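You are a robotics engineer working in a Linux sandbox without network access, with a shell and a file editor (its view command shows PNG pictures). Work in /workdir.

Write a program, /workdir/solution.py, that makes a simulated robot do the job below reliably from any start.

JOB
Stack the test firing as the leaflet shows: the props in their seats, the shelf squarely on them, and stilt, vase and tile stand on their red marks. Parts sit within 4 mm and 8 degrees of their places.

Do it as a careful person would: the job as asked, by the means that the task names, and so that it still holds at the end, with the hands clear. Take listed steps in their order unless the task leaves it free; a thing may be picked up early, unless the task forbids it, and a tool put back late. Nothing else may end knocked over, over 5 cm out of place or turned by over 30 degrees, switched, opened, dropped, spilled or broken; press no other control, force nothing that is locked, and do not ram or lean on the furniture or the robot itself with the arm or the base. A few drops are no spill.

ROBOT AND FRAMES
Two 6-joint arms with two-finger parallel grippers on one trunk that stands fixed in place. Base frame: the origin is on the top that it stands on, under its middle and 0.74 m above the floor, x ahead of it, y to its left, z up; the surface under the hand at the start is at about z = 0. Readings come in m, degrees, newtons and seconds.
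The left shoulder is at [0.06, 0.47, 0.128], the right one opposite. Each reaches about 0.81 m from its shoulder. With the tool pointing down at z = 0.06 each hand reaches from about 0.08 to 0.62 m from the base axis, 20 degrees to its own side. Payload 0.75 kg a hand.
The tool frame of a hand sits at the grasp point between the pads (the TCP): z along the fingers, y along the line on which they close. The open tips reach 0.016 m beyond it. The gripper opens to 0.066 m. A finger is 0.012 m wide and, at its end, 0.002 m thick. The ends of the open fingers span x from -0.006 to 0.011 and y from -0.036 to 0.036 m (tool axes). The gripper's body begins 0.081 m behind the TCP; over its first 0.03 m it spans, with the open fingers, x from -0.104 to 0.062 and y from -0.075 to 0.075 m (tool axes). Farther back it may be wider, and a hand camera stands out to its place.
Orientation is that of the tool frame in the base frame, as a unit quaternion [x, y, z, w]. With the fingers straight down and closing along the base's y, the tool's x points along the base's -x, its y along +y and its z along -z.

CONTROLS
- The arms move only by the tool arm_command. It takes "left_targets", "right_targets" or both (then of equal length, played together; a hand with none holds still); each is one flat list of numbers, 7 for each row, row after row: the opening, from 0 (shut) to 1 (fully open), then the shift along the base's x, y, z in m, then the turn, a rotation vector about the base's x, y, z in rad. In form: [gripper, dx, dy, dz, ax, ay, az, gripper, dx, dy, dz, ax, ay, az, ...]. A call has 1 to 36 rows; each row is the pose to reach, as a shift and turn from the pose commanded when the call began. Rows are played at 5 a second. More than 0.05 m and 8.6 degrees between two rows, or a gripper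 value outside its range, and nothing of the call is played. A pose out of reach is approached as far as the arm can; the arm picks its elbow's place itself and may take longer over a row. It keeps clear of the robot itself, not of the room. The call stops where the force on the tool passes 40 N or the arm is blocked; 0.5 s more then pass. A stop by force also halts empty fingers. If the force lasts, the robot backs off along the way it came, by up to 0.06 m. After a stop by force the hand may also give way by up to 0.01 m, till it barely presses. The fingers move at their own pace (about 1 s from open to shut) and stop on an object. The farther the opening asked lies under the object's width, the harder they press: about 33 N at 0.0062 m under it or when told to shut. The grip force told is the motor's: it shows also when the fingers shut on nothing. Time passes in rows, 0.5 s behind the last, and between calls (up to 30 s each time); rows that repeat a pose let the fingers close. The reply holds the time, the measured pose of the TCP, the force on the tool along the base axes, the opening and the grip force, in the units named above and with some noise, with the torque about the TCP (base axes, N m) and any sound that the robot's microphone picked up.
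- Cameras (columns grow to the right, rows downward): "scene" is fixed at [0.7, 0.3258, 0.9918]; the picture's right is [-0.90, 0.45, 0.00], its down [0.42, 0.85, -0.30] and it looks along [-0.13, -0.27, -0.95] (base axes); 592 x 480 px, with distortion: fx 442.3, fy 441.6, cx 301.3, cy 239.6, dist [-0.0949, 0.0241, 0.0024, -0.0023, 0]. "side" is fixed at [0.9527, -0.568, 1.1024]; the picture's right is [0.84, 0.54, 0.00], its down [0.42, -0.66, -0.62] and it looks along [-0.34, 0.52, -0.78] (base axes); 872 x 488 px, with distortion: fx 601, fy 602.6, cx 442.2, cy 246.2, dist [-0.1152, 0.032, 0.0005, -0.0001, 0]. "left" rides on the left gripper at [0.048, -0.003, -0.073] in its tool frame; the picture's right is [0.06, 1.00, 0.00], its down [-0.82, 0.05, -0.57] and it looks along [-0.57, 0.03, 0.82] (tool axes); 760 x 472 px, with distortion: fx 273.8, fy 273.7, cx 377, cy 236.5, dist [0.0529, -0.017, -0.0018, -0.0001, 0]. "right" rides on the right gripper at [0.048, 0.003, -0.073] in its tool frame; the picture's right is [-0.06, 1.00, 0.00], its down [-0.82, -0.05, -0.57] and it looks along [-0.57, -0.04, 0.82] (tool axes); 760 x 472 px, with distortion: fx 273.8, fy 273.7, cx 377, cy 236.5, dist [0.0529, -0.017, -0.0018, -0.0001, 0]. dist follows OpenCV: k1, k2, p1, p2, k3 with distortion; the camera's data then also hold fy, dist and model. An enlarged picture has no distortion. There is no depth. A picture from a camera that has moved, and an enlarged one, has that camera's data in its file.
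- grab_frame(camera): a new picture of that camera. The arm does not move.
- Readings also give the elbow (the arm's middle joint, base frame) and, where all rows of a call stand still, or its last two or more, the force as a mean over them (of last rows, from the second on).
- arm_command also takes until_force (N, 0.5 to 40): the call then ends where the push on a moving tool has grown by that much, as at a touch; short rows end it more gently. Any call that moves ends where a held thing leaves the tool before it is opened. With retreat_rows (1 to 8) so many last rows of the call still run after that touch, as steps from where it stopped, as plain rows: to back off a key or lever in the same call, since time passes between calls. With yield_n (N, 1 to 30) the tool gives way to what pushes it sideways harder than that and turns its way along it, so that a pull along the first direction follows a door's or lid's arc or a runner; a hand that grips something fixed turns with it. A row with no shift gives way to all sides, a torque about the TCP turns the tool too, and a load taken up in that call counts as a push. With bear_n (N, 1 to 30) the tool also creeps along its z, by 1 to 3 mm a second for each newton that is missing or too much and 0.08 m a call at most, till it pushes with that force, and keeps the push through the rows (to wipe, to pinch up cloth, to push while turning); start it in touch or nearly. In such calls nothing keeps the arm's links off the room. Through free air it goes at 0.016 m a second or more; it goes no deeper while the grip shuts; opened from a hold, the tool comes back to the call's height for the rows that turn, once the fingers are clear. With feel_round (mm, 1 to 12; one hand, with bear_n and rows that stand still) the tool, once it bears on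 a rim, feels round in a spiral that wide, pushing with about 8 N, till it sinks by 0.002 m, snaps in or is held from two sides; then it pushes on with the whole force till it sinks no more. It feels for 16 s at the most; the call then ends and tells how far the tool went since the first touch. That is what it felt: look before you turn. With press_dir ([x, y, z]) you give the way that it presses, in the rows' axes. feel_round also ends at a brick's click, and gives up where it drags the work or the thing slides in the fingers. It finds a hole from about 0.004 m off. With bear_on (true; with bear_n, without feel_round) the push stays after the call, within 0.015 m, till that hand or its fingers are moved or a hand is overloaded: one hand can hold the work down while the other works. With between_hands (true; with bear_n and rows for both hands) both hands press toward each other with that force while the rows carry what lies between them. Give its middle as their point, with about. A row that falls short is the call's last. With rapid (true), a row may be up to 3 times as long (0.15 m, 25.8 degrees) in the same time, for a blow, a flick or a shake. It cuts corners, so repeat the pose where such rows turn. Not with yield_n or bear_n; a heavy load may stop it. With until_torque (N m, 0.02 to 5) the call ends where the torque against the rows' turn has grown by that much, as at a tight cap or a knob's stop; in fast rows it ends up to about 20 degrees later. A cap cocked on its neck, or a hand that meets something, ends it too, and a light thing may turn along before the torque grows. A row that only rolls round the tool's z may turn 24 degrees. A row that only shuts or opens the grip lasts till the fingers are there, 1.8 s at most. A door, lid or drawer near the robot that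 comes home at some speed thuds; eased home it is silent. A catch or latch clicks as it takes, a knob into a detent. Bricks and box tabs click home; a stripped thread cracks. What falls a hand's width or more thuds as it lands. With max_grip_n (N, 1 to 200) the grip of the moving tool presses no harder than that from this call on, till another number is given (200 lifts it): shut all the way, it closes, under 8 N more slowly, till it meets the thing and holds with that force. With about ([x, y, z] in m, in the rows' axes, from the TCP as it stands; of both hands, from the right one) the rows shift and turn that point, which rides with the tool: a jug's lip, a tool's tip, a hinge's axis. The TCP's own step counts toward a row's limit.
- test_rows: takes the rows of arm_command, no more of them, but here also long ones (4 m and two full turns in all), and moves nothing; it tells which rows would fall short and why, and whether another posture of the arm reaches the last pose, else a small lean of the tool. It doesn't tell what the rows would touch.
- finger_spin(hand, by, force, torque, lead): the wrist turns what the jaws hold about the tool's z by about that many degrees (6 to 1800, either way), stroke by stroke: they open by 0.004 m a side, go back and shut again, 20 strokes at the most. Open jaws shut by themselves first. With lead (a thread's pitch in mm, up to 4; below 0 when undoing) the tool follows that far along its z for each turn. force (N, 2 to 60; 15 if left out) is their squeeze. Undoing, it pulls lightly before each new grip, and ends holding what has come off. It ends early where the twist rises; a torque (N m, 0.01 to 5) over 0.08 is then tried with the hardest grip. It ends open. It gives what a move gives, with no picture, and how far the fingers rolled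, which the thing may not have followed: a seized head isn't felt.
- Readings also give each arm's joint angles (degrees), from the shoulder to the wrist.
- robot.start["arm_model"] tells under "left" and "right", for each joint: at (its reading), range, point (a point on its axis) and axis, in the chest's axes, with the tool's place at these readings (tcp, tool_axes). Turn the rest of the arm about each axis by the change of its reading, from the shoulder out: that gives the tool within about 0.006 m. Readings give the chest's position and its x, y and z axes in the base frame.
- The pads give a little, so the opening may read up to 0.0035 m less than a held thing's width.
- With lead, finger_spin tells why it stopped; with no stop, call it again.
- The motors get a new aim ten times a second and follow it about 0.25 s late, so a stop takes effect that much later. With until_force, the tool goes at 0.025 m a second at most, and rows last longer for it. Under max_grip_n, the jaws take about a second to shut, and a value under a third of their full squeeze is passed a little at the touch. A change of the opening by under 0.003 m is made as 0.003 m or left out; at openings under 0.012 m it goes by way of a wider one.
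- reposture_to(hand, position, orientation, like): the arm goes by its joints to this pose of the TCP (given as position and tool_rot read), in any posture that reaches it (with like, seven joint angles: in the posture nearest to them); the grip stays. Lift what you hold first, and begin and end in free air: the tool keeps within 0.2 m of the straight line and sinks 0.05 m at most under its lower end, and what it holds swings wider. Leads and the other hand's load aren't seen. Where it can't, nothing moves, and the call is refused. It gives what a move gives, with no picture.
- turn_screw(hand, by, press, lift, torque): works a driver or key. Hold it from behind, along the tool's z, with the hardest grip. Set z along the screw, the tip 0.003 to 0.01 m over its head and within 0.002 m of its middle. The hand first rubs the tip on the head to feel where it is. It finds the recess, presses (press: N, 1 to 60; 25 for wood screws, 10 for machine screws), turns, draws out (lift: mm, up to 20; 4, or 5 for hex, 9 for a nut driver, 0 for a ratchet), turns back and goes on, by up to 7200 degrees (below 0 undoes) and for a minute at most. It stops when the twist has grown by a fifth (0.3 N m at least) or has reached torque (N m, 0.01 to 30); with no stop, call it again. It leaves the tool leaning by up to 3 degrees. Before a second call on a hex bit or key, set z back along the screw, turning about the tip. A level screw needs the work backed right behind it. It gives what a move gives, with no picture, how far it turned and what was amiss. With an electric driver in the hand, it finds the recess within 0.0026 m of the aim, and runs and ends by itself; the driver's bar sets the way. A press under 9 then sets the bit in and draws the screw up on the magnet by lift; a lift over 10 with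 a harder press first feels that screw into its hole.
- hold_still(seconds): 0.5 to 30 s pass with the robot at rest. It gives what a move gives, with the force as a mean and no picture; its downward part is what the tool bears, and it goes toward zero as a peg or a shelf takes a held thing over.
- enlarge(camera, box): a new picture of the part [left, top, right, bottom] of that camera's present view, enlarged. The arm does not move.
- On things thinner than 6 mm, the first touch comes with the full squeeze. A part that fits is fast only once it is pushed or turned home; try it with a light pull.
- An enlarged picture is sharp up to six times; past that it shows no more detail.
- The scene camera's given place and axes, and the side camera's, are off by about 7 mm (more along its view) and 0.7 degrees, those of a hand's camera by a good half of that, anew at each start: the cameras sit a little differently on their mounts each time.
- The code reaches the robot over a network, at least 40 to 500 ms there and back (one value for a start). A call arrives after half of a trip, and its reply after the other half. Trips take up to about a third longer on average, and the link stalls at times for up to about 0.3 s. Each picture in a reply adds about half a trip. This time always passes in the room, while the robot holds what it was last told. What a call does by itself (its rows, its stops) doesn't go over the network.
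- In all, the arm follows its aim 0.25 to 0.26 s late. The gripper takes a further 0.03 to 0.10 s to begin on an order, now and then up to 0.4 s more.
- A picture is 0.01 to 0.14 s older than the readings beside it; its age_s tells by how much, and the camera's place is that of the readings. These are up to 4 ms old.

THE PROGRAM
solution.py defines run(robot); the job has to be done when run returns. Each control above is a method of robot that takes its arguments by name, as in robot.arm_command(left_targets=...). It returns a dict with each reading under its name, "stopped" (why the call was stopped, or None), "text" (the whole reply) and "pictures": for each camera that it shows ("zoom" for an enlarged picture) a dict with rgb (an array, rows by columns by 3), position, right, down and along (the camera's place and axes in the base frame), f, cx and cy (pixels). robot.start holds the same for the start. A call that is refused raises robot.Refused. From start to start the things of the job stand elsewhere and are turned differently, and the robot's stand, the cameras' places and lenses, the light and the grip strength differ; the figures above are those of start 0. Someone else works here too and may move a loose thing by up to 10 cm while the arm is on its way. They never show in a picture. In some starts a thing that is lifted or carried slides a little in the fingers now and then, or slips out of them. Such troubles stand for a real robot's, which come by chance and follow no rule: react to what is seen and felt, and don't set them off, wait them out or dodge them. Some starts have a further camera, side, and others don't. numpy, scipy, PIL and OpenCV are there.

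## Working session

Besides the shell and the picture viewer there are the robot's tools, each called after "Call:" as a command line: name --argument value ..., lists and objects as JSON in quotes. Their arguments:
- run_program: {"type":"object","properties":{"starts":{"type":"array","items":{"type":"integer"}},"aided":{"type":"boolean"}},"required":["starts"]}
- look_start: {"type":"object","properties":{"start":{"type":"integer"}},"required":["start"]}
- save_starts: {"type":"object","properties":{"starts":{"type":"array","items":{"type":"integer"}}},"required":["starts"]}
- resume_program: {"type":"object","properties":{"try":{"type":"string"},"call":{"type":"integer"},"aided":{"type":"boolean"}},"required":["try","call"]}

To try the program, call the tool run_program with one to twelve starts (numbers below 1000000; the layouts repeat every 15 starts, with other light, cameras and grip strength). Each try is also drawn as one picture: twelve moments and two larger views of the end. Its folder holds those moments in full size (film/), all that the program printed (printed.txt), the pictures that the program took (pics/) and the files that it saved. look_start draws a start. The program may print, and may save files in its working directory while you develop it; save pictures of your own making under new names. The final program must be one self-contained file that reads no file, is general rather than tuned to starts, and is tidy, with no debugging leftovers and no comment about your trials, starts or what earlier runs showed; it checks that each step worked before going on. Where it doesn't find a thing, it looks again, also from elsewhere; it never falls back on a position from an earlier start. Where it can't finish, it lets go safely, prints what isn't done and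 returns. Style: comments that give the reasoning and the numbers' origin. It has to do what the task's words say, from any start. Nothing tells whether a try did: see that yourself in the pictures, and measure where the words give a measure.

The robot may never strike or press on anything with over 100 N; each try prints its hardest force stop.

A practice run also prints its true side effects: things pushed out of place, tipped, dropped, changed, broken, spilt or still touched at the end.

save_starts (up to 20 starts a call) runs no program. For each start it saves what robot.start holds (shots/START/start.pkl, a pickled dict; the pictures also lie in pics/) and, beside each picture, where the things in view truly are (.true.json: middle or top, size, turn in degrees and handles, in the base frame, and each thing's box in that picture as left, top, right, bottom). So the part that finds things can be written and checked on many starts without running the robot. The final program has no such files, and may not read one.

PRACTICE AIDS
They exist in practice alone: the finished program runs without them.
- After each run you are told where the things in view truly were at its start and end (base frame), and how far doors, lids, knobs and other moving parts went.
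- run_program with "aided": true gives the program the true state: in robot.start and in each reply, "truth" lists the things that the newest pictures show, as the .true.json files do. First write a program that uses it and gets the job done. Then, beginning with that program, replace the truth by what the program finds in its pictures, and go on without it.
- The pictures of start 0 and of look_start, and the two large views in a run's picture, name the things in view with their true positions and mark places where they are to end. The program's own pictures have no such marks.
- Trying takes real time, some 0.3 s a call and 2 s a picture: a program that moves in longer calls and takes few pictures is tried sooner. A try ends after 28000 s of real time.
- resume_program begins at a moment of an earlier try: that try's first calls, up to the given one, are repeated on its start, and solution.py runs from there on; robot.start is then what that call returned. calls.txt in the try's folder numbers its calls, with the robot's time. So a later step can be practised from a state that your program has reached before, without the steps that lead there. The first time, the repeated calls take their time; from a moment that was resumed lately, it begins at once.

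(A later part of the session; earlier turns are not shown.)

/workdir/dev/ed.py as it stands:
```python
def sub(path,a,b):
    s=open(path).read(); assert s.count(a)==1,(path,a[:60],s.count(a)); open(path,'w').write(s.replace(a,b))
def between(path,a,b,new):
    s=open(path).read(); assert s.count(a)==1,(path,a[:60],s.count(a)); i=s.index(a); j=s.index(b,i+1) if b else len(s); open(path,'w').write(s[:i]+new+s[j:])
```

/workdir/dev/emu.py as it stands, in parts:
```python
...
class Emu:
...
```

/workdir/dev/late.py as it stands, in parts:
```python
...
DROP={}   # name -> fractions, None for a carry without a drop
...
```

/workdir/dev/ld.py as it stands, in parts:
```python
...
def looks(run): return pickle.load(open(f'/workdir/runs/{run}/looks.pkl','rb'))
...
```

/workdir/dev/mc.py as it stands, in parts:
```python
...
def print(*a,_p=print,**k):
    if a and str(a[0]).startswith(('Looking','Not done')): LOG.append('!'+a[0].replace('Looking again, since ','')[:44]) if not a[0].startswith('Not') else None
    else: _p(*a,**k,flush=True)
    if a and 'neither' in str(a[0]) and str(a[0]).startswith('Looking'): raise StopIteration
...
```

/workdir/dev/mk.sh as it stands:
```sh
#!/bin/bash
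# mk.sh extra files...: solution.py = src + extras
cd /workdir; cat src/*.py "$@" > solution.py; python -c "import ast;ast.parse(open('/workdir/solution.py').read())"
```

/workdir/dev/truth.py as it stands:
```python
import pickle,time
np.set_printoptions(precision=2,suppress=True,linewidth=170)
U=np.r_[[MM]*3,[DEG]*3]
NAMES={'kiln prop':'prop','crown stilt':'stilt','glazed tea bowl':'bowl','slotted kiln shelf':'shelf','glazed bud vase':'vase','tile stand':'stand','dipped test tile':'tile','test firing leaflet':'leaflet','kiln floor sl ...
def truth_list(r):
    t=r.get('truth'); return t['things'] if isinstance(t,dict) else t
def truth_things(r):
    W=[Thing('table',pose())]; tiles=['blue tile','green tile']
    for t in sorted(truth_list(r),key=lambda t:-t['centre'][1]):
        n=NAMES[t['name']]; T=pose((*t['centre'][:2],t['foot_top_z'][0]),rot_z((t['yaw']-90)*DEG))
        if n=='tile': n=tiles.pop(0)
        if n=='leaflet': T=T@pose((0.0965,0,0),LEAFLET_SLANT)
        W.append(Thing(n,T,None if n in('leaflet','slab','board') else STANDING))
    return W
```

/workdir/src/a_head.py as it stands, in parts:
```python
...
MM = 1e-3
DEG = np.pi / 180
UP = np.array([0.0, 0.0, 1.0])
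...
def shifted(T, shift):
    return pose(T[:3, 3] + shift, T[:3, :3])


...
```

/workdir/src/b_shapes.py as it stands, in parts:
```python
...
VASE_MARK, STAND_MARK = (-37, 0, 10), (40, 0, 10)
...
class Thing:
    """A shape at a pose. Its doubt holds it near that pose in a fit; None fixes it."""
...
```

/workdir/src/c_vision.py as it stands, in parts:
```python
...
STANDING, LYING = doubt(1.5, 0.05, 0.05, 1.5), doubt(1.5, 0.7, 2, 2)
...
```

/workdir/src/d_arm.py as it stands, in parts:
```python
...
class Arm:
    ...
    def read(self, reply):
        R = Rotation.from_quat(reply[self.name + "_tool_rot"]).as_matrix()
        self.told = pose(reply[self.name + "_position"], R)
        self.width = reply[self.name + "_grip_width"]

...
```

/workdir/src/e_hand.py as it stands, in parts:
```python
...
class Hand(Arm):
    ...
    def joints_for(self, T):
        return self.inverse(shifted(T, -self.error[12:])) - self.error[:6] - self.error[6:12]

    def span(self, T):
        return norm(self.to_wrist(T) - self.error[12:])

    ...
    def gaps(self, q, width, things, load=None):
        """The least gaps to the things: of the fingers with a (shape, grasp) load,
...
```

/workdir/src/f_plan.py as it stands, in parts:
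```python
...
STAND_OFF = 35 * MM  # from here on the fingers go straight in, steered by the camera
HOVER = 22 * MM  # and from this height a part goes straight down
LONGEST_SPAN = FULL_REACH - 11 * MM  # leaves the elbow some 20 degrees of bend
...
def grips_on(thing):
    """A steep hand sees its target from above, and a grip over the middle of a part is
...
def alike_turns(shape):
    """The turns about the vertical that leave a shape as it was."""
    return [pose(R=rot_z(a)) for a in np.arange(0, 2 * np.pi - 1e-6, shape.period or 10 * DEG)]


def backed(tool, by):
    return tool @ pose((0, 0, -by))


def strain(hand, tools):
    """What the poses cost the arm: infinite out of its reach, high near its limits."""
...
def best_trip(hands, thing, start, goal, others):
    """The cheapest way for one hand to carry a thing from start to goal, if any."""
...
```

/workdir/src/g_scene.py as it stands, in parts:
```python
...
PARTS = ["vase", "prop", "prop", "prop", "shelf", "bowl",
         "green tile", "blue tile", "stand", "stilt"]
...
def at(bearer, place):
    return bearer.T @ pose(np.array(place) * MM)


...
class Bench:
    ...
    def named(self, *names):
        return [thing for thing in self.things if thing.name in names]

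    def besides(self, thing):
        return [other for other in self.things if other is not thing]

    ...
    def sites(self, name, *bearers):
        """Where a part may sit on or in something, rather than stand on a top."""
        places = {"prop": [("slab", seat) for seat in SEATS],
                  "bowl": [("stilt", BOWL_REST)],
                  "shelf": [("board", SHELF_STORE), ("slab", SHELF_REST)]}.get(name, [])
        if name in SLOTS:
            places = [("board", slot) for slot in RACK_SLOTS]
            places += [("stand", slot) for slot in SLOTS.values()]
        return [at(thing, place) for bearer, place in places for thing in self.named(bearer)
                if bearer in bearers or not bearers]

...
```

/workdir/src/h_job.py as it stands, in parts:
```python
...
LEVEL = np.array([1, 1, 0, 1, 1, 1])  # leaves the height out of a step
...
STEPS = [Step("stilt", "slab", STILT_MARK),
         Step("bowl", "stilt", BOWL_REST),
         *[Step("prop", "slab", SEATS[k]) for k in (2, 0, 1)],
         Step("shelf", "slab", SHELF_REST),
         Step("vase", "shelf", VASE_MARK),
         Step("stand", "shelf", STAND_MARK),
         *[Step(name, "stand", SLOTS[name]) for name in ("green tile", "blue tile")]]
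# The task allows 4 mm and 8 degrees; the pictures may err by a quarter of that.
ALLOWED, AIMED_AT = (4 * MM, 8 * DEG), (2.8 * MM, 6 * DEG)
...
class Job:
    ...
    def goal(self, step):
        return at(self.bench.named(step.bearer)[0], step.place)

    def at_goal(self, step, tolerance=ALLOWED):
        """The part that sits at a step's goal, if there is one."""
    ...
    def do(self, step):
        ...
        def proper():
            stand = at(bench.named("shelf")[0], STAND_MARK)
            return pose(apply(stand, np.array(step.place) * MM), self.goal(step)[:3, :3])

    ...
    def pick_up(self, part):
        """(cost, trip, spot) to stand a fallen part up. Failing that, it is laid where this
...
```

```bash
cd /workdir; python - <<'EOF'
import sys; sys.path.insert(0,'dev')
from ed import *
sub('src/h_job.py','''        return at(self.bench.named(step.bearer)[0], step.place)

''','''        """A step's place on its bearer. So that errors do not add up from tier to tier,
        it makes up for half of the bearer's own; a slot leaves no play for that."""
        bearer = self.bench.named(step.bearer)[0]
        goal = at(bearer, step.place)
        if step.bearer in ("slab", "stand"):
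            return goal
        error = (bearer.p - self.goal(STEP_OF[step.bearer])[:3, 3]) * LEVEL[:3]
        return shifted(goal, np.clip(-error / 2, -1 * MM, 1 * MM))

''')
sub('src/h_job.py','''            stand = at(bench.named("shelf")[0], STAND_MARK)
''','''            stand = self.goal(STEP_OF["stand"])
''')
sub('src/h_job.py','''# The task allows 4 mm''','''STEP_OF = {step.name: step for step in STEPS}
# The task allows 4 mm''')
EOF
cat dev/late.py dev/lateA.py
```

```text
# development only: let parts go late in their first travel
DROP={}   # name -> fractions, None for a carry without a drop
_travel=Hand.travel
def travel(h,q):
    if not (h.held and DROP.get(h.held.name)) or h.__dict__.get('been') is h.grasp_id: return _travel(h,q)
    h.been=h.grasp_id; frac=DROP[h.held.name].pop(0)
    if frac is None: return _travel(h,q)
    spy=h.robot; real=spy.__getattr__('arm_command'); name=h.held.name; w=h.width; info=[]
    def cmd(**kw):
        (key,v),=kw.items(); v=np.reshape(v,(-1,7)); row=int(frac*(len(v)-3)); info.append((row,len(v))); v=v[:row+3].copy(); v[row:,0]=min((w+0.014)/0.066,1); r=real(**{key:v.ravel().tolist()})
        return {**r,'stopped':'dev drop'}
    spy.arm_command=cmd
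    try: _travel(h,q)
    except Trouble:
        del spy.__dict__['arm_command']; p=h.held.p.copy(); h.play([h.aimed]*8); DROPPED.append(name)
        say(f"DROPPED {name} row {info} at {p.round(3)}"); raise
Hand.travel=travel; DROPPED=[]
_hold=Hand.hold
def hold(h,t): h.grasp_id=object(); return _hold(h,t)
Hand.hold=hold
def _state(j):
    def after():
        odd=[t for t in j.bench.robot.truth or [] if t['tilt']>2 and 'leaflet' not in t['name']]
        return ('STATE missing %s doubtful %s | '%(j.bench.missing,j.bench.doubtful)+' '.join(f"{t.name} {round(lean_of(t.T)/DEG)} {true_of(j.hands[0],t)};" for t in j.bench.named(*PARTS) if not t.upright or DROPPED[-1:]==[t.name] and t.name!='prop')
            +' | TRUE '+' '.join(f"{NAMES[t['name']]} {np.array(t['centre']).round(3).tolist()} y{t['yaw']} t{t['tilt']};" for t in odd))
    return after
traced(Job,'take_stock',_state)
_jr=Job.run; _do=Job.do; T0=time.time()
class Enough(Exception): pass
def do(j,step):
    if time.time()-T0>LIMIT or STEPS.index(step)>LAST: raise Enough(step)
    return _do(j,step)
Job.do=do
def _dj(job):
    rng=np.random.default_rng(int(abs(job.bench.robot.start['left_position'][0])*1e5)); plan(rng); say('PLAN',DROP)
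    try: _jr(job)
    except Enough as e: print('ENOUGH',e,DROPPED)
Job.run=_dj
LIMIT,LAST=2400,5
def plan(rng):
    DROP[str(rng.choice(['bowl','bowl','stilt']))]=[rng.uniform(0.5,0.9)]
    DROP['prop']=[None]*int(rng.integers(0,3))+[rng.uniform(0.5,0.9)]
    DROP['shelf']=[rng.uniform(0.5,0.85)]
```

```bash
cd /workdir; cat > dev/lateB.py <<'EOF'
LIMIT,LAST=2700,9
def plan(rng):
    DROP['prop']=[None]*int(rng.integers(1,4))+[rng.uniform(0.45,0.9)]
    for name in ('vase','stand',str(rng.choice(['green tile','blue tile']))): DROP[name]=[rng.uniform(0.5,0.95)]
EOF
dev/mk.sh dev/truth.py dev/trace.py dev/late.py dev/lateB.py
```

```text
(no output)
```

Call:
run_program --starts '[0,1,2,3,4,5]' --aided true

```text
start 0: the program ran to its end; ended at 1017 s after 495 calls; force stops 0; side effects: none; picture: runs/045_start0/film.png
truly, at the start (base frame, m): kiln prop middle [0.54, -0.205, 0.044], turned 90.0 degrees; kiln prop middle [0.528, -0.143, 0.044], turned 90.0 degrees; kiln prop middle [0.54, -0.081, 0.044], turned 90.0 degrees; crown stilt middle [0.54, 0.25, 0.019], turned 90.0 degrees; glazed tea bowl middle [0.54, 0.345, 0.03], turned 90.0 degrees; slotted kiln shelf middle [0.4, 0.325, 0.047], turned 90.0 degrees; glazed bud vase middle [0.385, -0.2, 0.047], turned 90.0 degrees; tile stand middle [0.457, -0.11, 0.021], turned 90.0 degrees; dipped test tile middle [0.37, -0.06, 0.042], turned 90.0 degrees; dipped test tile middle [0.37, -0.12, 0.042], turned 90.0 degrees; test firing leaflet middle [0.181, 0.025, 0.133], turned 89.0 degrees; kiln floor slab middle [0.435, 0.09, 0.027], turned 90.0 degrees; kiln ware board middle [0.455, 0.09, 0.021], turned 90.0 degrees
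truly, at the end (base frame, m): kiln prop middle [0.389, 0.091, 0.07], turned -170.0 degrees; kiln prop middle [0.477, 0.028, 0.07], turned -176.0 degrees; kiln prop middle [0.478, 0.152, 0.07], turned -120.0 degrees; crown stilt middle [0.453, 0.09, 0.049], turned -31.0 degrees; glazed tea bowl middle [0.454, 0.09, 0.074], turned 149.0 degrees; slotted kiln shelf middle [0.435, 0.089, 0.107], turned 90.0 degrees; glazed bud vase middle [0.399, 0.091, 0.147], turned 145.0 degrees; tile stand middle [0.588, 0.021, 0.025], turned 120.0 degrees; dipped test tile middle [0.37, -0.06, 0.042], turned 90.0 degrees; dipped test tile middle [0.37, -0.12, 0.042], turned 90.0 degrees
Looking again, since the right arm stopped: dev drop.
Looking again, since the right arm stopped: dev drop.
Looking again, since the stand is not where it was.
Looking again, since the right arm stopped: dev drop.
Looking again, since neither hand can move the stand as needed.
Looking again, since neither hand can move the stand as needed.
Looking again, since neither hand can move the stand as needed.
Looking again, since neither hand can move the stand as needed.
Looking again, since neither hand can move the stand as needed.
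Looking again, since neither hand can move the stand as needed.
Looking again, since neither hand can move the stand as needed.
Looking again, since neither hand can move the stand as needed.
Looking again, since neither hand can move the stand as needed.
Not done: the stand on the shelf.
Not done: the green tile on the stand.
Not done: the blue tile on the stand.
looks 100 real 1185 cpu 366

start 1: the program ran to its end; ended at 1720 s after 686 calls; force stops 0; side effects: none; picture: runs/045_start1/film.png
truly, at the start (base frame, m): kiln prop middle [0.54, -0.205, 0.044], turned 90.0 degrees; kiln prop middle [0.528, -0.143, 0.044], turned 90.0 degrees; kiln prop middle [0.54, -0.081, 0.044], turned 90.0 degrees; crown stilt middle [0.54, 0.25, 0.019], turned 90.0 degrees; glazed tea bowl middle [0.54, 0.345, 0.03], turned 90.0 degrees; slotted kiln shelf middle [0.4, 0.325, 0.047], turned 90.0 degrees; glazed bud vase middle [0.385, -0.2, 0.047], turned 90.0 degrees; tile stand middle [0.457, -0.11, 0.021], turned 90.0 degrees; dipped test tile middle [0.37, -0.06, 0.042], turned 90.0 degrees; dipped test tile middle [0.37, -0.12, 0.042], turned 90.0 degrees; test firing leaflet middle [0.19, 0.134, 0.133], turned 88.0 degrees; kiln floor slab middle [0.435, 0.09, 0.027], turned 90.0 degrees; kiln ware board middle [0.455, 0.09, 0.021], turned 90.0 degrees
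truly, at the end (base frame, m): kiln prop middle [0.388, 0.09, 0.07], turned 61.0 degrees; kiln prop middle [0.478, 0.029, 0.07], turned 50.0 degrees; kiln prop middle [0.477, 0.152, 0.07], turned 101.0 degrees; crown stilt middle [0.454, 0.09, 0.049], turned -149.0 degrees; glazed tea bowl middle [0.453, 0.089, 0.074], turned 31.0 degrees; slotted kiln shelf middle [0.436, 0.091, 0.107], turned 90.0 degrees; glazed bud vase middle [0.398, 0.091, 0.147], turned -131.0 degrees; tile stand middle [0.475, 0.09, 0.121], turned 89.0 degrees; dipped test tile middle [0.475, 0.073, 0.142], turned 89.0 degrees; dipped test tile middle [0.475, 0.109, 0.142], turned 89.0 degrees
Looking again, since the left arm stopped: dev drop.
Looking again, since the right arm stopped: dev drop.
Looking again, since the right arm stopped: dev drop.
Looking again, since the right arm stopped: dev drop.
looks 150 real 1897 cpu 670

start 2: the program ran to its end; ended at 1452 s after 625 calls; force stops 0; side effects: none; picture: runs/045_start2/film.png
truly, at the start (base frame, m): kiln prop middle [0.54, -0.205, 0.044], turned 90.0 degrees; kiln prop middle [0.528, -0.143, 0.044], turned 90.0 degrees; kiln prop middle [0.54, -0.081, 0.044], turned 90.0 degrees; crown stilt middle [0.54, 0.25, 0.019], turned 90.0 degrees; glazed tea bowl middle [0.54, 0.345, 0.03], turned 90.0 degrees; slotted kiln shelf middle [0.4, 0.325, 0.047], turned 90.0 degrees; glazed bud vase middle [0.385, -0.2, 0.047], turned 90.0 degrees; tile stand middle [0.457, -0.11, 0.021], turned 90.0 degrees; dipped test tile middle [0.37, -0.06, 0.042], turned 90.0 degrees; dipped test tile middle [0.37, -0.12, 0.042], turned 90.0 degrees; test firing leaflet middle [0.167, 0.078, 0.133], turned 93.0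 degrees; kiln floor slab middle [0.435, 0.09, 0.027], turned 90.0 degrees; kiln ware board middle [0.455, 0.09, 0.021], turned 90.0 degrees
truly, at the end (base frame, m): kiln prop middle [0.478, 0.028, 0.07], turned 169.0 degrees; kiln prop middle [0.389, 0.089, 0.07], turned 106.0 degrees; kiln prop middle [0.478, 0.152, 0.07], turned 151.0 degrees; crown stilt middle [0.455, 0.089, 0.049], turned -32.0 degrees; glazed tea bowl middle [0.454, 0.089, 0.074], turned 39.0 degrees; slotted kiln shelf middle [0.437, 0.089, 0.107], turned 90.0 degrees; glazed bud vase middle [0.399, 0.089, 0.147], turned -34.0 degrees; tile stand middle [0.476, 0.089, 0.121], turned 91.0 degrees; dipped test tile middle [0.476, 0.071, 0.142], turned 92.0 degrees; dipped test tile middle [0.476, 0.107, 0.142], turned -90.0 degrees
Looking again, since the right arm stopped: dev drop.
Looking again, since the vase is not where it was.
Looking again, since the right arm stopped: dev drop.
Looking again, since the right arm stopped: dev drop.
Looking again, since the left arm stopped: dev drop.
looks 137 real 1415 cpu 360

start 3: the program ran to its end; ended at 2209 s after 721 calls; force stops 0; side effects: none; picture: runs/045_start3/film.png
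truly, at the start (base frame, m): kiln prop middle [0.54, -0.205, 0.044], turned 90.0 degrees; kiln prop middle [0.528, -0.143, 0.044], turned 90.0 degrees; kiln prop middle [0.54, -0.081, 0.044], turned 90.0 degrees; crown stilt middle [0.54, 0.25, 0.019], turned 90.0 degrees; glazed tea bowl middle [0.54, 0.345, 0.03], turned 90.0 degrees; slotted kiln shelf middle [0.4, 0.325, 0.047], turned 90.0 degrees; glazed bud vase middle [0.385, -0.2, 0.047], turned 90.0 degrees; tile stand middle [0.457, -0.11, 0.021], turned 90.0 degrees; dipped test tile middle [0.37, -0.06, 0.042], turned 90.0 degrees; dipped test tile middle [0.37, -0.12, 0.042], turned 90.0 degrees; test firing leaflet middle [0.167, 0.009, 0.133], turned 89.0 degrees; kiln floor slab middle [0.435, 0.09, 0.027], turned 90.0 degrees; kiln ware board middle [0.455, 0.09, 0.021], turned 90.0 degrees
truly, at the end (base frame, m): kiln prop middle [0.388, 0.09, 0.07], turned 70.0 degrees; kiln prop middle [0.478, 0.028, 0.07], turned -41.0 degrees; kiln prop middle [0.477, 0.152, 0.07], turned 90.0 degrees; crown stilt middle [0.453, 0.089, 0.049], turned -150.0 degrees; glazed tea bowl middle [0.454, 0.089, 0.074], turned -159.0 degrees; slotted kiln shelf middle [0.435, 0.089, 0.107], turned 90.0 degrees; glazed bud vase middle [0.436, 0.16, 0.132], turned -65.0 degrees; tile stand middle [0.457, -0.11, 0.021], turned 90.0 degrees; dipped test tile middle [0.37, -0.06, 0.042], turned 90.0 degrees; dipped test tile middle [0.37, -0.12, 0.042], turned 90.0 degrees
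Looking again, since the right arm stopped: dev drop.
Looking again, since the prop lies otherwise than it seemed.
Looking again, since the prop lies otherwise than it seemed.
Looking again, since the prop lies otherwise than it seemed.
Looking again, since the right arm stopped: dev drop.
Looking again, since the vase is not where it was.
Looking again, since the vase is not where it was.
Looking again, since the vase is not where it was.
Looking again, since the vase is not where it was.
Looking again, since the vase is not where it was.
ENOUGH Step(name='vase', bearer='shelf', place=(-37, 0, 10)) ['prop', 'vase']
looks 139 real 2908 cpu 1586

start 4: the program ran to its end; ended at 1137 s after 506 calls; force stops 0; side effects: none; picture: runs/045_start4/film.png
truly, at the start (base frame, m): kiln prop middle [0.54, -0.205, 0.044], turned 90.0 degrees; kiln prop middle [0.528, -0.143, 0.044], turned 90.0 degrees; kiln prop middle [0.54, -0.081, 0.044], turned 90.0 degrees; crown stilt middle [0.54, 0.25, 0.019], turned 90.0 degrees; glazed tea bowl middle [0.54, 0.345, 0.03], turned 90.0 degrees; slotted kiln shelf middle [0.4, 0.325, 0.047], turned 90.0 degrees; glazed bud vase middle [0.385, -0.2, 0.047], turned 90.0 degrees; tile stand middle [0.457, -0.11, 0.021], turned 90.0 degrees; dipped test tile middle [0.37, -0.06, 0.042], turned 90.0 degrees; dipped test tile middle [0.37, -0.12, 0.042], turned 90.0 degrees; test firing leaflet middle [0.181, 0.018, 0.133], turned 94.0 degrees; kiln floor slab middle [0.435, 0.09, 0.027], turned 90.0 degrees; kiln ware board middle [0.455, 0.09, 0.021], turned 90.0 degrees
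truly, at the end (base frame, m): kiln prop middle [0.389, 0.09, 0.07], turned 60.0 degrees; kiln prop middle [0.477, 0.028, 0.07], turned 95.0 degrees; kiln prop middle [0.477, 0.152, 0.07], turned 167.0 degrees; crown stilt middle [0.453, 0.09, 0.049], turned -29.0 degrees; glazed tea bowl middle [0.452, 0.09, 0.074], turned 141.0 degrees; slotted kiln shelf middle [0.435, 0.09, 0.107], turned 90.0 degrees; glazed bud vase middle [0.398, 0.09, 0.147], turned -169.0 degrees; tile stand middle [0.476, 0.091, 0.121], turned 88.0 degrees; dipped test tile middle [0.475, 0.073, 0.142], turned 88.0 degrees; dipped test tile middle [0.477, 0.109, 0.142], turned 88.0 degrees
Looking again, since the right arm stopped: dev drop.
Looking again, since the right arm stopped: dev drop.
Looking again, since the right arm stopped: dev drop.
Looking again, since the left arm stopped: dev drop.
looks 115 real 1005 cpu 206

start 5: the program ran to its end; ended at 2237 s after 693 calls; force stops 0; side effects: none; picture: runs/045_start5/film.png
truly, at the start (base frame, m): kiln prop middle [0.54, -0.205, 0.044], turned 90.0 degrees; kiln prop middle [0.528, -0.143, 0.044], turned 90.0 degrees; kiln prop middle [0.54, -0.081, 0.044], turned 90.0 degrees; crown stilt middle [0.54, 0.25, 0.019], turned 90.0 degrees; glazed tea bowl middle [0.54, 0.345, 0.03], turned 90.0 degrees; slotted kiln shelf middle [0.4, 0.325, 0.047], turned 90.0 degrees; glazed bud vase middle [0.385, -0.2, 0.047], turned 90.0 degrees; tile stand middle [0.457, -0.11, 0.021], turned 90.0 degrees; dipped test tile middle [0.37, -0.06, 0.042], turned 90.0 degrees; dipped test tile middle [0.37, -0.12, 0.042], turned 90.0 degrees; test firing leaflet middle [0.168, 0.058, 0.133], turned 87.0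 degrees; kiln floor slab middle [0.435, 0.09, 0.027], turned 90.0 degrees; kiln ware board middle [0.455, 0.09, 0.021], turned 90.0 degrees
truly, at the end (base frame, m): kiln prop middle [0.389, 0.09, 0.07], turned 152.0 degrees; kiln prop middle [0.477, 0.028, 0.07], turned 108.0 degrees; kiln prop middle [0.477, 0.151, 0.07], turned 121.0 degrees; crown stilt middle [0.454, 0.089, 0.049], turned -150.0 degrees; glazed tea bowl middle [0.453, 0.089, 0.074], turned -100.0 degrees; slotted kiln shelf middle [0.436, 0.089, 0.107], turned 90.0 degrees; glazed bud vase middle [0.398, 0.089, 0.147], turned 166.0 degrees; tile stand middle [0.476, 0.09, 0.121], turned 91.0 degrees; dipped test tile middle [0.37, -0.06, 0.042], turned 90.0 degrees; dipped test tile middle [0.427, 0.061, 0.121], turned 93.0 degrees
Looking again, since the right arm stopped: dev drop.
Looking again, since the right arm stopped: dev drop.
Looking again, since the right arm stopped: dev drop.
Looking again, since the left arm stopped: dev drop.
Looking again, since the green tile is not where it was.
Looking again, since the green tile is nowhere in sight.
Looking again, since the green tile is nowhere in sight.
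Looking again, since the green tile is nowhere in sight.
Looking again, since the green tile is nowhere in sight.
ENOUGH Step(name='green tile', bearer='stand', place=(0, 18, 5)) ['prop', 'vase', 'stand', 'green tile']
looks 138 real 2914 cpu 1604
```

```bash
cd /workdir; export OMP_NUM_THREADS=1; for s in 0 3 5; do echo == $s; grep -h -E "STATE|DROPPED|TROUBLE|CARRY|SURVEY" runs/045_start$s/trace.txt | cut -c1-170 | grep -v "doubtful set() |  | TRUE $" | tail -32 | head -24; done; cat dev/t64.py
```

```text
== 0
CARRY stand right cost 4.3 tilt 50 w 26 call 426 t 873
TROUBLE the right arm stopped: dev drop
DROPPED stand row [(13, 24)] at [0.48 0.06 0.17]
SURVEY#13 cpu 13 z8 missing [] new ['stand'] prop[42.3 61.6] prop[-46.3   0.8] shelf[-0.  -0.6] bowl[18.2 -0.4] stilt[17.8 -0.1] prop[ 41.9 -62.1] vase[-36.4   0.8]
STATE missing [] doubtful set() | stand 90 e [ 0.   0.3 -0.6] -0.2 tl 90; | TRUE stand [0.588, 0.021, 0.025] y120.0 t90;
TROUBLE neither hand can move the stand as needed
SURVEY#14 cpu 1 z2 missing [] new [] prop[42.3 61.6] prop[-46.3   0.8] shelf[-0.  -0.6] bowl[18.2 -0.4] stilt[17.8 -0.1] prop[ 41.9 -62.1] vase[-36.4   0.8]
STATE missing [] doubtful set() | stand 90 e [ 0.   0.3 -0.6] -0.3 tl 90; | TRUE stand [0.588, 0.021, 0.025] y120.0 t90;
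TROUBLE neither hand can move the stand as needed
SURVEY#15 cpu 1 z2 missing [] new [] prop[42.3 61.6] prop[-46.3   0.8] shelf[-0.  -0.6] bowl[18.2 -0.4] stilt[17.8 -0.1] prop[ 41.9 -62.1] vase[-36.4   0.9]
STATE missing [] doubtful set() | stand 90 e [ 0.   0.3 -0.7] -0.2 tl 90; | TRUE stand [0.588, 0.021, 0.025] y120.0 t90;
TROUBLE neither hand can move the stand as needed
SURVEY#16 cpu 1 z2 missing [] new [] prop[42.3 61.6] prop[-46.3   0.8] shelf[-0.  -0.6] bowl[18.2 -0.4] stilt[17.8 -0.1] prop[ 41.9 -62.1] vase[-36.5   0.9]
STATE missing [] doubtful set() | stand 90 e [ 0.   0.3 -0.7] -0.2 tl 90; | TRUE stand [0.588, 0.021, 0.025] y120.0 t90;
TROUBLE neither hand can move the stand as needed
SURVEY#17 cpu 1 z2 missing [] new [] prop[42.3 61.6] prop[-46.3   0.8] shelf[-0.  -0.6] bowl[18.2 -0.4] stilt[17.8 -0.1] prop[ 41.9 -62.1] vase[-36.4   0.9]
STATE missing [] doubtful set() | stand 90 e [ 0.   0.3 -0.7] -0.1 tl 90; | TRUE stand [0.588, 0.021, 0.025] y120.0 t90;
TROUBLE neither hand can move the stand as needed
SURVEY#18 cpu 1 z2 missing [] new [] prop[42.3 61.6] prop[-46.3   0.8] shelf[-0.  -0.6] bowl[18.2 -0.4] stilt[17.8 -0.1] prop[ 41.9 -62.1] vase[-36.4   0.9]
STATE missing [] doubtful set() | stand 90 e [ 0.   0.3 -0.7] -0.1 tl 90; | TRUE stand [0.588, 0.021, 0.025] y120.0 t90;
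TROUBLE neither hand can move the stand as needed
SURVEY#19 cpu 1 z2 missing [] new [] prop[42.3 61.6] prop[-46.3   0.8] shelf[-0.  -0.6] bowl[18.2 -0.4] stilt[17.8 -0.1] prop[ 41.9 -62.1] vase[-36.5   0.9]
STATE missing [] doubtful set() | stand 90 e [ 0.   0.3 -0.7] -0.1 tl 90; | TRUE stand [0.588, 0.021, 0.025] y120.0 t90;
TROUBLE neither hand can move the stand as needed
== 3
STATE missing [] doubtful set() |  | TRUE prop [0.437, 0.012, 0.074] y-32.0 t180;
CARRY prop left cost 0.2 tilt 20 w 25 call 331 t 874
SURVEY#11 cpu 1 z3 missing [] new [] prop[42.2 63. ] prop[-46.9   0. ] bowl[18.8 -0.5] stilt[18. -1.] prop[ 42.3 -61.3]
STATE missing [] doubtful set() |  | TRUE prop [0.477, 0.028, 0.07] y-41.0 t180;
CARRY shelf left cost 0.1 tilt 10 w 24 call 368 t 951
SURVEY#12 cpu 1 z2 missing [] new [] prop[42.2 63. ] prop[-46.9   0. ] shelf[-0.  -0.6] bowl[18.8 -0.5] stilt[18. -1.] prop[ 42.3 -61.3]
STATE missing [] doubtful set() |  | TRUE prop [0.478, 0.028, 0.07] y-41.0 t180;
CARRY vase right cost 0.8 tilt 40 w 53 call 402 t 1017
TROUBLE the right arm stopped: dev drop
DROPPED vase row [(25, 34)] at [0.39 0.08 0.19]
SURVEY#13 cpu 98 z25 missing [] new ['vase'] prop[42.2 63. ] prop[-46.9   0. ] shelf[-0.  -0.6] bowl[18.8 -0.5] stilt[18. -1.] prop[ 42.3 -61.3] vase[-7.  37.4]
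STATE missing ['vase'] doubtful {'vase'} |  | TRUE prop [0.478, 0.028, 0.07] y-41.0 t180; vase [0.436, 0.16, 0.132] y-65.0 t120;
CARRY vase left cost 0.1 tilt 60 w 53 call 470 t 1263
TROUBLE the vase is not where it was
SURVEY#14 cpu 104 z26 missing [] new ['vase'] prop[42.2 63. ] prop[-46.9   0. ] shelf[-0.  -0.6] bowl[18.8 -0.5] stilt[18. -1.] prop[ 42.3 -61.3] vase[-6.5 37.1]
STATE missing ['vase'] doubtful {'vase'} |  | TRUE prop [0.478, 0.028, 0.07] y-41.0 t180; vase [0.436, 0.16, 0.132] y-65.0 t120;
CARRY vase left cost 0.1 tilt -60 w 53 call 524 t 1477
TROUBLE the vase is not where it was
SURVEY#15 cpu 97 z26 missing [] new ['vase'] prop[42.2 63. ] prop[-46.9   0. ] shelf[-0.  -0.6] bowl[18.8 -0.5] stilt[18. -1.] prop[ 42.3 -61.3] vase[-6.5 37.1]
STATE missing ['vase'] doubtful {'vase'} |  | TRUE prop [0.478, 0.028, 0.07] y-41.0 t180; vase [0.436, 0.16, 0.132] y-65.0 t120;
CARRY vase left cost 0.5 tilt -45 w 53 call 578 t 1694
TROUBLE the vase is not where it was
SURVEY#16 cpu 76 z26 missing [] new ['vase'] prop[42.2 63. ] prop[-46.9   0. ] shelf[ 0.  -0.6] bowl[18.8 -0.5] stilt[18. -1.] prop[ 42.3 -61.3] vase[-6.5 37.1]
STATE missing ['vase'] doubtful {'vase'} |  | TRUE prop [0.478, 0.028, 0.07] y-41.0 t180; vase [0.436, 0.16, 0.132] y-65.0 t120;
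== 5
CARRY vase left cost 0.1 tilt -10 w 53 call 353 t 784
SURVEY#10 cpu 1 z1 missing [] new [] prop[41.6 61.5] shelf[ 0.7 -0.3] bowl[17.7 -1.3] stilt[18.2 -0.7] prop[ 41.6 -61.4] prop[-46.6   0.2] vase[-36.1  -0.2]
STATE missing [] doubtful set() | vase 0 e [-0.1  0.9 -0.1] 0.0 tl 0; | TRUE 
CARRY stand right cost 3.8 tilt 50 w 26 call 391 t 907
TROUBLE the right arm stopped: dev drop
DROPPED stand row [(11, 23)] at [ 0.49 -0.01  0.14]
SURVEY#11 cpu 2 z11 missing [] new ['stand'] prop[41.6 61.5] shelf[ 0.7 -0.3] bowl[17.7 -1.3] stilt[18.2 -0.7] prop[ 41.6 -61.4] prop[-46.6   0.2] vase[-36.   -0.2]
STATE missing [] doubtful set() | stand 0 e [-0.  -0.4 -0.1] 0.2 tl 0; | TRUE 
CARRY stand right cost 4.1 tilt 50 w 26 call 425 t 980
SURVEY#12 cpu 0 z1 missing [] new [] prop[41.6 61.5] shelf[ 0.7 -0.3] bowl[17.7 -1.3] stilt[18.2 -0.7] prop[ 41.6 -61.4] prop[-46.6   0.2] vase[-36.2  -0.2] stand[39.9  0
STATE missing [] doubtful set() | stand 0 e [-1.1  0.6  0.1] 0.3 tl 0; | TRUE 
CARRY green tile left cost 3.0 tilt 30 w 7 call 453 t 1036
TROUBLE the left arm stopped: dev drop
DROPPED green tile row [(18, 29)] at [0.48 0.1  0.2 ]
SURVEY#13 cpu 155 z20 missing ['green tile'] new [] prop[41.6 61.5] shelf[ 0.7 -0.3] bowl[17.7 -1.3] stilt[18.2 -0.7] prop[ 41.6 -61.4] prop[-46.6   0.2] vase[-36.8  -0.2
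STATE missing ['green tile'] doubtful {'green tile'} |  | TRUE tile [0.427, 0.061, 0.121] y93.0 t63;
CARRY green tile left cost 4.5 tilt 90 w 7 call 500 t 1240
TROUBLE the green tile is not where it was
SURVEY#14 cpu 154 z21 missing ['green tile'] new [] prop[41.6 61.5] shelf[ 0.8 -0.3] bowl[17.7 -1.3] stilt[18.2 -0.7] prop[ 41.6 -61.4] prop[-46.6   0.2] vase[-37.   -0.4
STATE missing ['green tile'] doubtful {'green tile'} |  | TRUE tile [0.427, 0.061, 0.121] y93.0 t63;
TROUBLE the green tile is nowhere in sight
SURVEY#15 cpu 145 z20 missing ['green tile'] new [] prop[41.6 61.5] shelf[ 0.8 -0.3] bowl[17.7 -1.3] stilt[18.2 -0.7] prop[ 41.6 -61.4] prop[-46.6   0.2] vase[-37.3  -0.6
STATE missing ['green tile'] doubtful {'green tile'} |  | TRUE tile [0.427, 0.061, 0.121] y93.0 t63;
TROUBLE the green tile is nowhere in sight
# RUN:survey - the things as that survey left them, drawn on its first zoom
exec(open('/workdir/dev/ld.py').read()); exec(open('/workdir/dev/emu.py').read()); ims=[]
for a in sys.argv[1:]:
    run,k=a.split(':'); rec=pickle.load(open(f'/workdir/runs/{run}/scenes.pkl','rb'))[int(k)]
    b=Bench(Emu(rec)); b.camera=rec['camera']; b.things=[Thing(n,T.copy(),STANDING if n in PARTS else None) for n,T in rec['after']]; b.whole=Picture(b.robot.pic)
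    v=b.enlarged(b.box_round(at(b.named("slab")[0],(0,-10,40))[:3,3],0.36),FIXED); e=Edges(v,v.camera,b.things,b.named(*PARTS)); e.search(v.camera,3); ims.append(overlay(e,v.camera,1.5))
    M=pose((0.435,0.09,0.012))@inv(b.named('slab')[0].T)
    print(a,[(t.name,(apply(M,t.middle)*1000).round().tolist(),round(lean_of(t.T)/DEG)) for t in b.named(*PARTS) if not t.upright])
sheet(ims,2,'/workdir/v/a.png')
```

```bash
cd /workdir; export OMP_NUM_THREADS=1; python dev/t64.py 045_start0:13 045_start3:13 045_start5:13 045_start3:7; grep -h -E "STATE|DROPPED|TROUBLE|CARRY" runs/045_start3/trace.txt | cut -c1-190 | sed -n 8,26p
```

```text
045_start0:13 [('stand', [588.0, 21.0, 25.0], 90)]
045_start3:13 [('vase', [438.0, 161.0, 139.0], 94)]
045_start5:13 []
045_start3:7 [('prop', [504.0, -103.0, 24.0], 90)]
CARRY prop left cost 0.0 tilt 10 w 25 call 130 t 304
STATE missing [] doubtful set() |  | TRUE 
CARRY prop right cost 0.4 tilt 30 w 25 call 168 t 384
STATE missing [] doubtful set() |  | TRUE 
CARRY prop right cost 0.4 tilt 30 w 25 call 201 t 455
TROUBLE the right arm stopped: dev drop
DROPPED prop row [(12, 23)] at [0.48 0.   0.1 ]
STATE missing [] doubtful set() | prop 89 e [-0.1 -0.5  0.5] -0.0 tl 90; | TRUE prop [0.504, -0.102, 0.024] y-9.0 t90;
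CARRY prop right cost 3.8 tilt 90 w 25 call 230 t 532
TROUBLE the prop lies otherwise than it seemed
STATE missing [] doubtful set() | prop 89 e [-0.1 -0.5  0.3] -0.0 tl 90; | TRUE prop [0.504, -0.102, 0.024] y-9.0 t90;
CARRY prop right cost 4.4 tilt 90 w 25 call 253 t 600
TROUBLE the prop lies otherwise than it seemed
STATE missing [] doubtful set() | prop 90 e [-0.1 -0.5  0.3] -0.0 tl 90; | TRUE prop [0.504, -0.102, 0.024] y-9.0 t90;
CARRY prop right cost 5.9 tilt 90 w 25 call 276 t 676
TROUBLE the prop lies otherwise than it seemed
STATE missing [] doubtful set() | prop 90 e [-0.1 -0.5  0.2] 0.0 tl 90; | TRUE prop [0.504, -0.102, 0.024] y-9.0 t90;
CARRY prop right cost 8.4 tilt 90 w 25 call 299 t 761
STATE missing [] doubtful set() |  | TRUE prop [0.437, 0.012, 0.074] y-32.0 t180;
```

View /workdir/v/a.png

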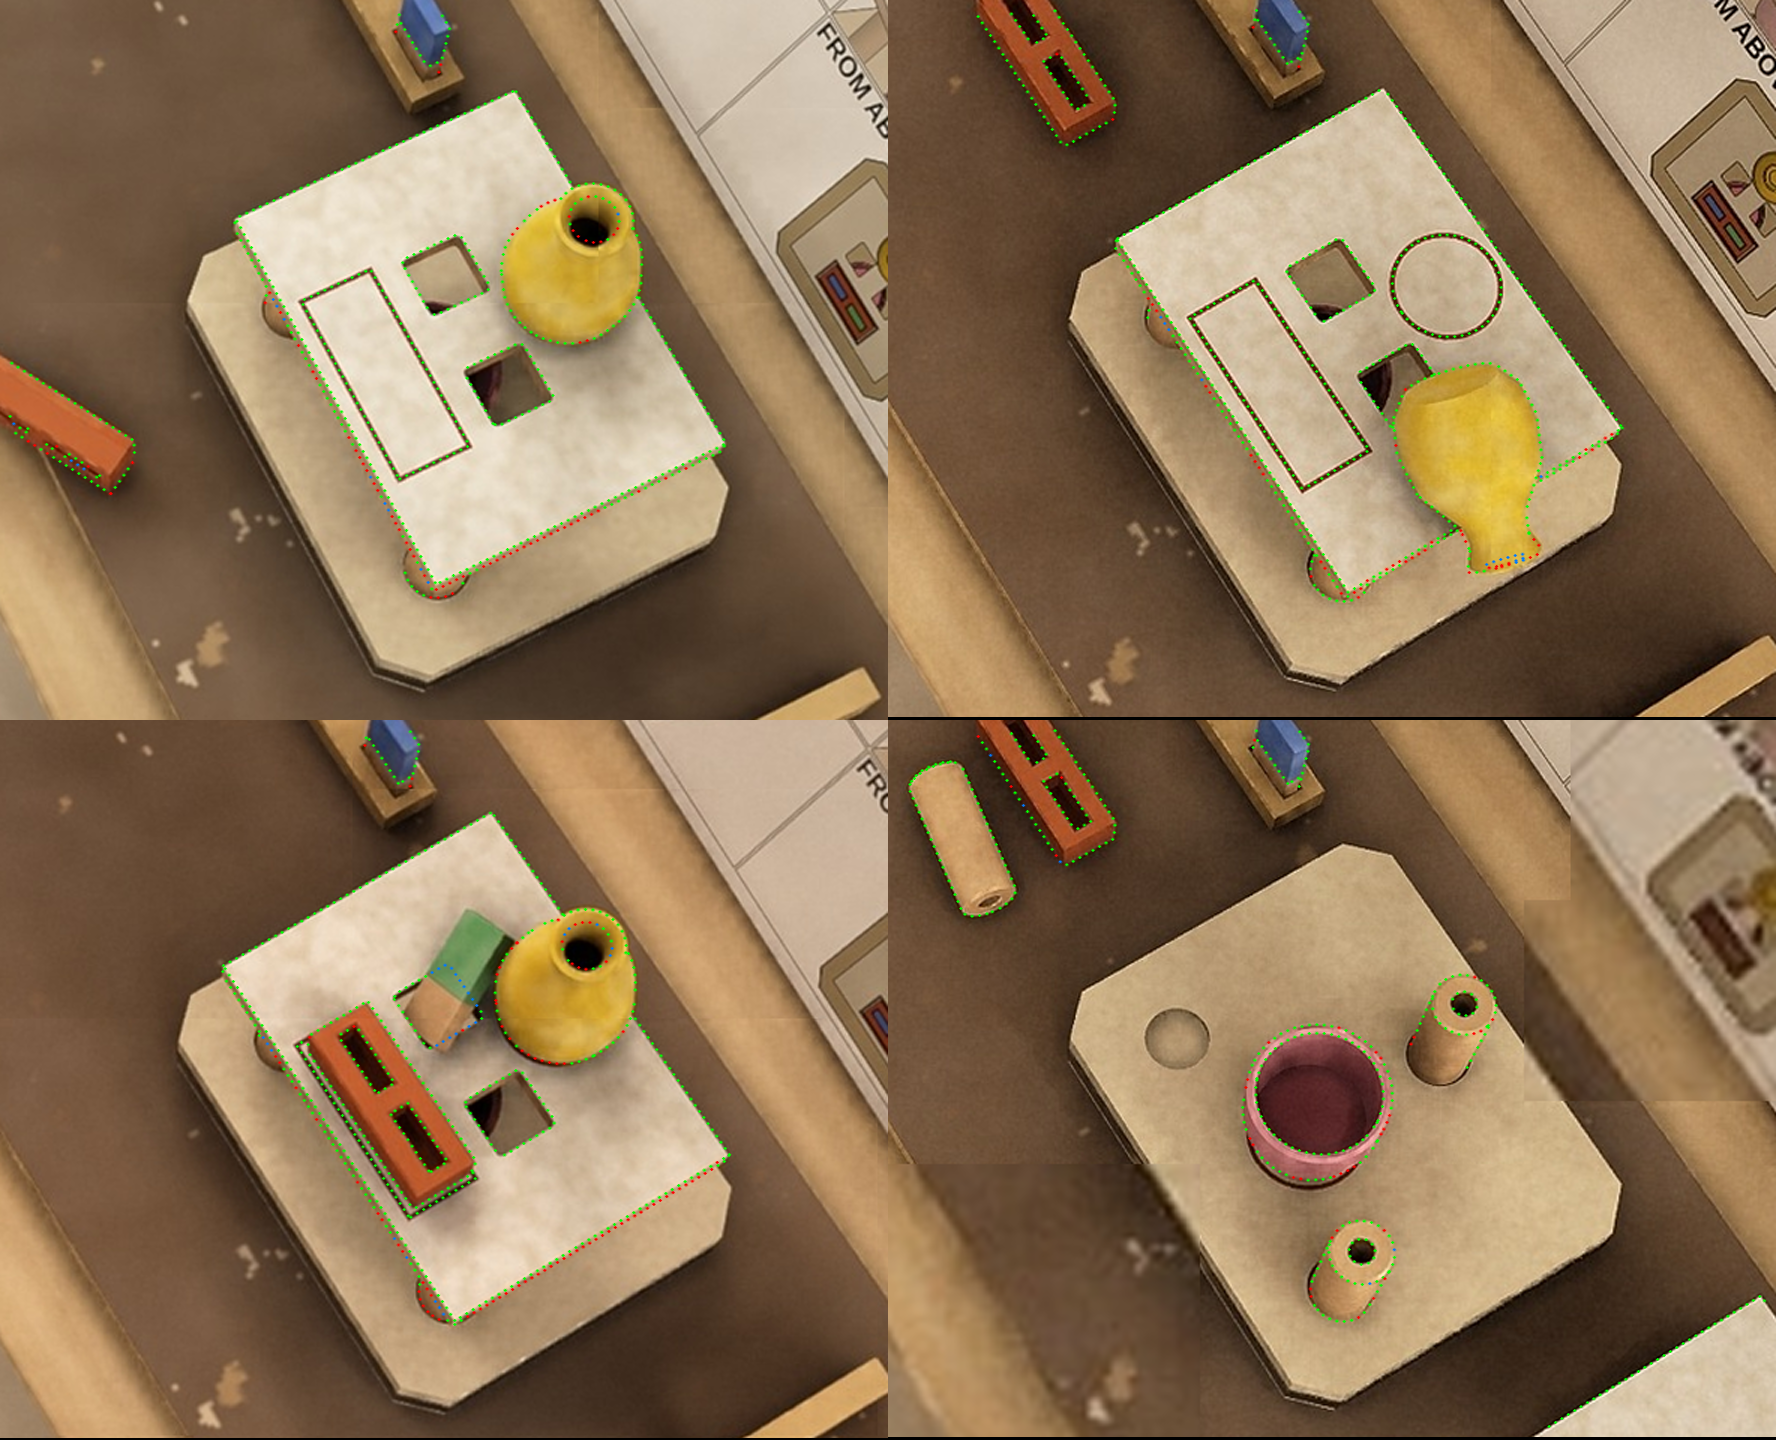

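```bash
cd /workdir; export OMP_NUM_THREADS=1; cat > dev/t71.py <<'EOF'
# RUN:survey:name - the plans for a fallen part
exec(open('/workdir/dev/ld.py').read()); exec(open('/workdir/dev/emu.py').read())
run,k,name=sys.argv[1].split(':'); rec=pickle.load(open(f'/workdir/runs/{run}/scenes.pkl','rb'))[int(k)]
j=Job(Emu(rec)); b=j.bench; b.camera=rec['camera']; b.things[:]=[Thing(n,T.copy(),STANDING if n in PARTS else None) for n,T in rec['after']]
L=looks(run)
for h in j.hands:
    st=[s for s in L if s['hand']==h.name][-1]; h.error=st['error'].copy(); h.mount=st['mount']
part=next(t for t in b.named(name) if not t.upright); print(part.T,LONGEST_SPAN)
t=best_trip(j.hands,part,part.T,part.T,b.besides(part)); print('in place',t.cost,t.grip and t.grip.key,t.hand and t.hand.name)
for h in j.hands:
    for g in grips_on(part):
        if g.opening-g.width<0.01: continue
        for spin in alike_turns(part.shape):
            tool=part.T@spin@g.T
            if abs(tool[2,1])<0.5 and tool[2,2]<-0.2:
                tools=[tool,backed(tool,STAND_OFF),shifted(tool,HOVER*UP)]; s=strain(h,tools)
                if max(h.span(T) for T in tools)<LONGEST_SPAN: print(h.name,g.key,'z',tool[:3,2],'strain %.2f'%s,h.joints_for(tool)/DEG,h.gaps(h.joints_for(tool),g.opening,b.besides(part))/MM)
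print(j.pick_up(part))
EOF
python dev/t71.py 045_start0:13:stand; sed -n 1,75p src/d_arm.py
```

```text
[[ 0.01  0.49  0.87  0.58]
 [ 0.   -0.87  0.49  0.01]
 [ 1.    0.   -0.01  0.02]
 [ 0.    0.    0.    1.  ]] 0.5949411708155671
in place inf None None
left ('stand', 5, -60) z [ 0.24 -0.44 -0.87] strain 0.47 [ 34.98  55.35  42.21  17.61  56.2  -28.66] [  5.88 -15.64]
left ('stand', 5, -45) z [ 0.34 -0.62 -0.71] strain 0.00 [ 33.06  46.99  64.91  39.98  32.28 -50.79] [  5.6  -17.28]
left ('stand', 5, -30) z [ 0.42 -0.76 -0.5 ] strain 0.10 [  31.4    45.45   77.26   92.02   24.79 -102.63] [ -3.77 -25.14]
left ('stand', 5, -15) z [ 0.48 -0.84 -0.26] strain inf [  30.24   48.51   83.01  130.71   37.37 -140.94] [-13.77 -20.88]
left ('stand', 5, 135) z [ 0.34 -0.62 -0.71] strain 0.11 [ 34.83  56.1   47.12  31.65  38.65 -40.02] [ 5.91 -5.6 ]
left ('stand', 5, 150) z [ 0.42 -0.76 -0.5 ] strain 0.16 [ 33.37  52.2   63.66  76.98  24.05 -85.16] [  6.12 -15.35]
left ('stand', 5, 165) z [ 0.48 -0.84 -0.26] strain 0.83 [  32.37   54.18   70.78  125.58   32.2  -133.15] [  0.27 -20.94]
(inf, None, None)
# ---------------------------------------------------------------------------
# The arms. Link sizes and ranges are those of robot.start["arm_model"].
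# ---------------------------------------------------------------------------
UPPER_ARM, FOREARM, HAND_LENGTH = np.hypot(0.3, 0.06), 0.3, 0.1998
ELBOW_BEND = np.arctan2(0.06, 0.3)
FULL_REACH = UPPER_ARM + FOREARM
FULL_OPENING = 66 * MM
# Elbow and wrist keep 16 and 18 degrees off their straight postures, where the robot
# would not take an aim as given. Plans stay in these limits, and moves within 6 degrees.
JOINT_LOW = np.array([-170, -100, 27.3, -130, 18, -168]) * DEG
JOINT_HIGH = np.array([170, 68, 170, 130, 122, 168]) * DEG
# Half the width of each joint's friction band, measured by slow reversals.
FRICTION = np.array([0.32, 0.68, 0.43, 0.09, 0.07, 0.23]) * DEG
# How far a joint ends from where this model expects it.
SCATTER = np.array([0.1, 0.15, 0.2, 0.15, 0.2, 0.17]) * DEG
# Sag of each joint for a metre of level lever to the elbow, wrist and hand.
SAG = np.array([[0, 0, 0], [0.8, 0.6, 1.0], [0, 0.6, 1.0],
                [0, 0, 5], [0, 0, 4], [0, 0, 0]]) * DEG
HAND_WEIGHT_AT = np.array([-0.015, 0, -0.1])


class Arm:
    """Moves one arm so that its readings, not its aims, follow a path."""

    def __init__(self, robot, name):
        self.robot, self.name = robot, name
        self.side = 1 if name == "right" else -1
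        self.shoulder = np.add(robot.start["chest position"],
                               robot.start["arm_model"][name]["point"][1])
        self.read(robot.start)
        self.opening = 1.0
        # For each joint: the sag beyond the model, and the friction band.
        self.give = np.c_[np.zeros(6), FRICTION]
        self.give_cov = np.array([np.diag([(0.2 * DEG) ** 2, (0.15 * f) ** 2]) for f in FRICTION])
        self.aimed = self.forward(self.resting_aim(self.q))

    def frames(self, q):
        """The tool's pose, and each joint's place and axis."""
        waist = rot_z(self.side * q[0])
        fore = waist @ rot_y(q[1] + q[2])
        rolled = fore @ rot_z(self.side * q[3])
        R = rolled @ rot_y(q[4]) @ rot_z(self.side * q[5])
        elbow = self.shoulder + UPPER_ARM * waist @ rot_y(q[1] + ELBOW_BEND)[:, 2]
        wrist = elbow + FOREARM * fore[:, 2]
        places = np.array([self.shoulder, self.shoulder, elbow, wrist, wrist, wrist])
        axes = np.array([self.side * UP, waist[:, 1], waist[:, 1],
                         self.side * fore[:, 2], rolled[:, 1], self.side * R[:, 2]])
        return pose(wrist + HAND_LENGTH * R[:, 2], R), places, axes

    def forward(self, q):
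        return self.frames(q)[0]

    def to_wrist(self, T):
        return T[:3, 3] - HAND_LENGTH * T[:3, 2] - self.shoulder

    def inverse(self, T):
        """The joints, elbow up, that come nearest to a pose."""
        x, y, z = self.to_wrist(T)
        span = min(np.sqrt(x * x + y * y + z * z), FULL_REACH - 1e-6)
        lift = np.arccos((UPPER_ARM ** 2 + span ** 2 - FOREARM ** 2) / (2 * UPPER_ARM * span))
        fold = np.arccos((span ** 2 - UPPER_ARM ** 2 - FOREARM ** 2) / (2 * UPPER_ARM * FOREARM))
        waist, upper = np.arctan2(y, x), np.arctan2(np.hypot(x, y), z) - lift
        M = (rot_z(waist) @ rot_y(upper + fold)).T @ T[:3, :3]
        return np.array([self.side * waist, upper - ELBOW_BEND, fold + ELBOW_BEND,
                         self.side * np.arctan2(M[1, 2], M[0, 2]), np.arccos(M[2, 2]),
                         self.side * np.arctan2(M[2, 1], -M[2, 0])])

    def read(self, reply):
        R = Rotation.from_quat(reply[self.name + "_tool_rot"]).as_matrix()
        self.told = pose(reply[self.name + "_position"], R)
        self.width = reply[self.name + "_grip_width"]

    @property
    def q(self):
        return self.inverse(self.told)
```

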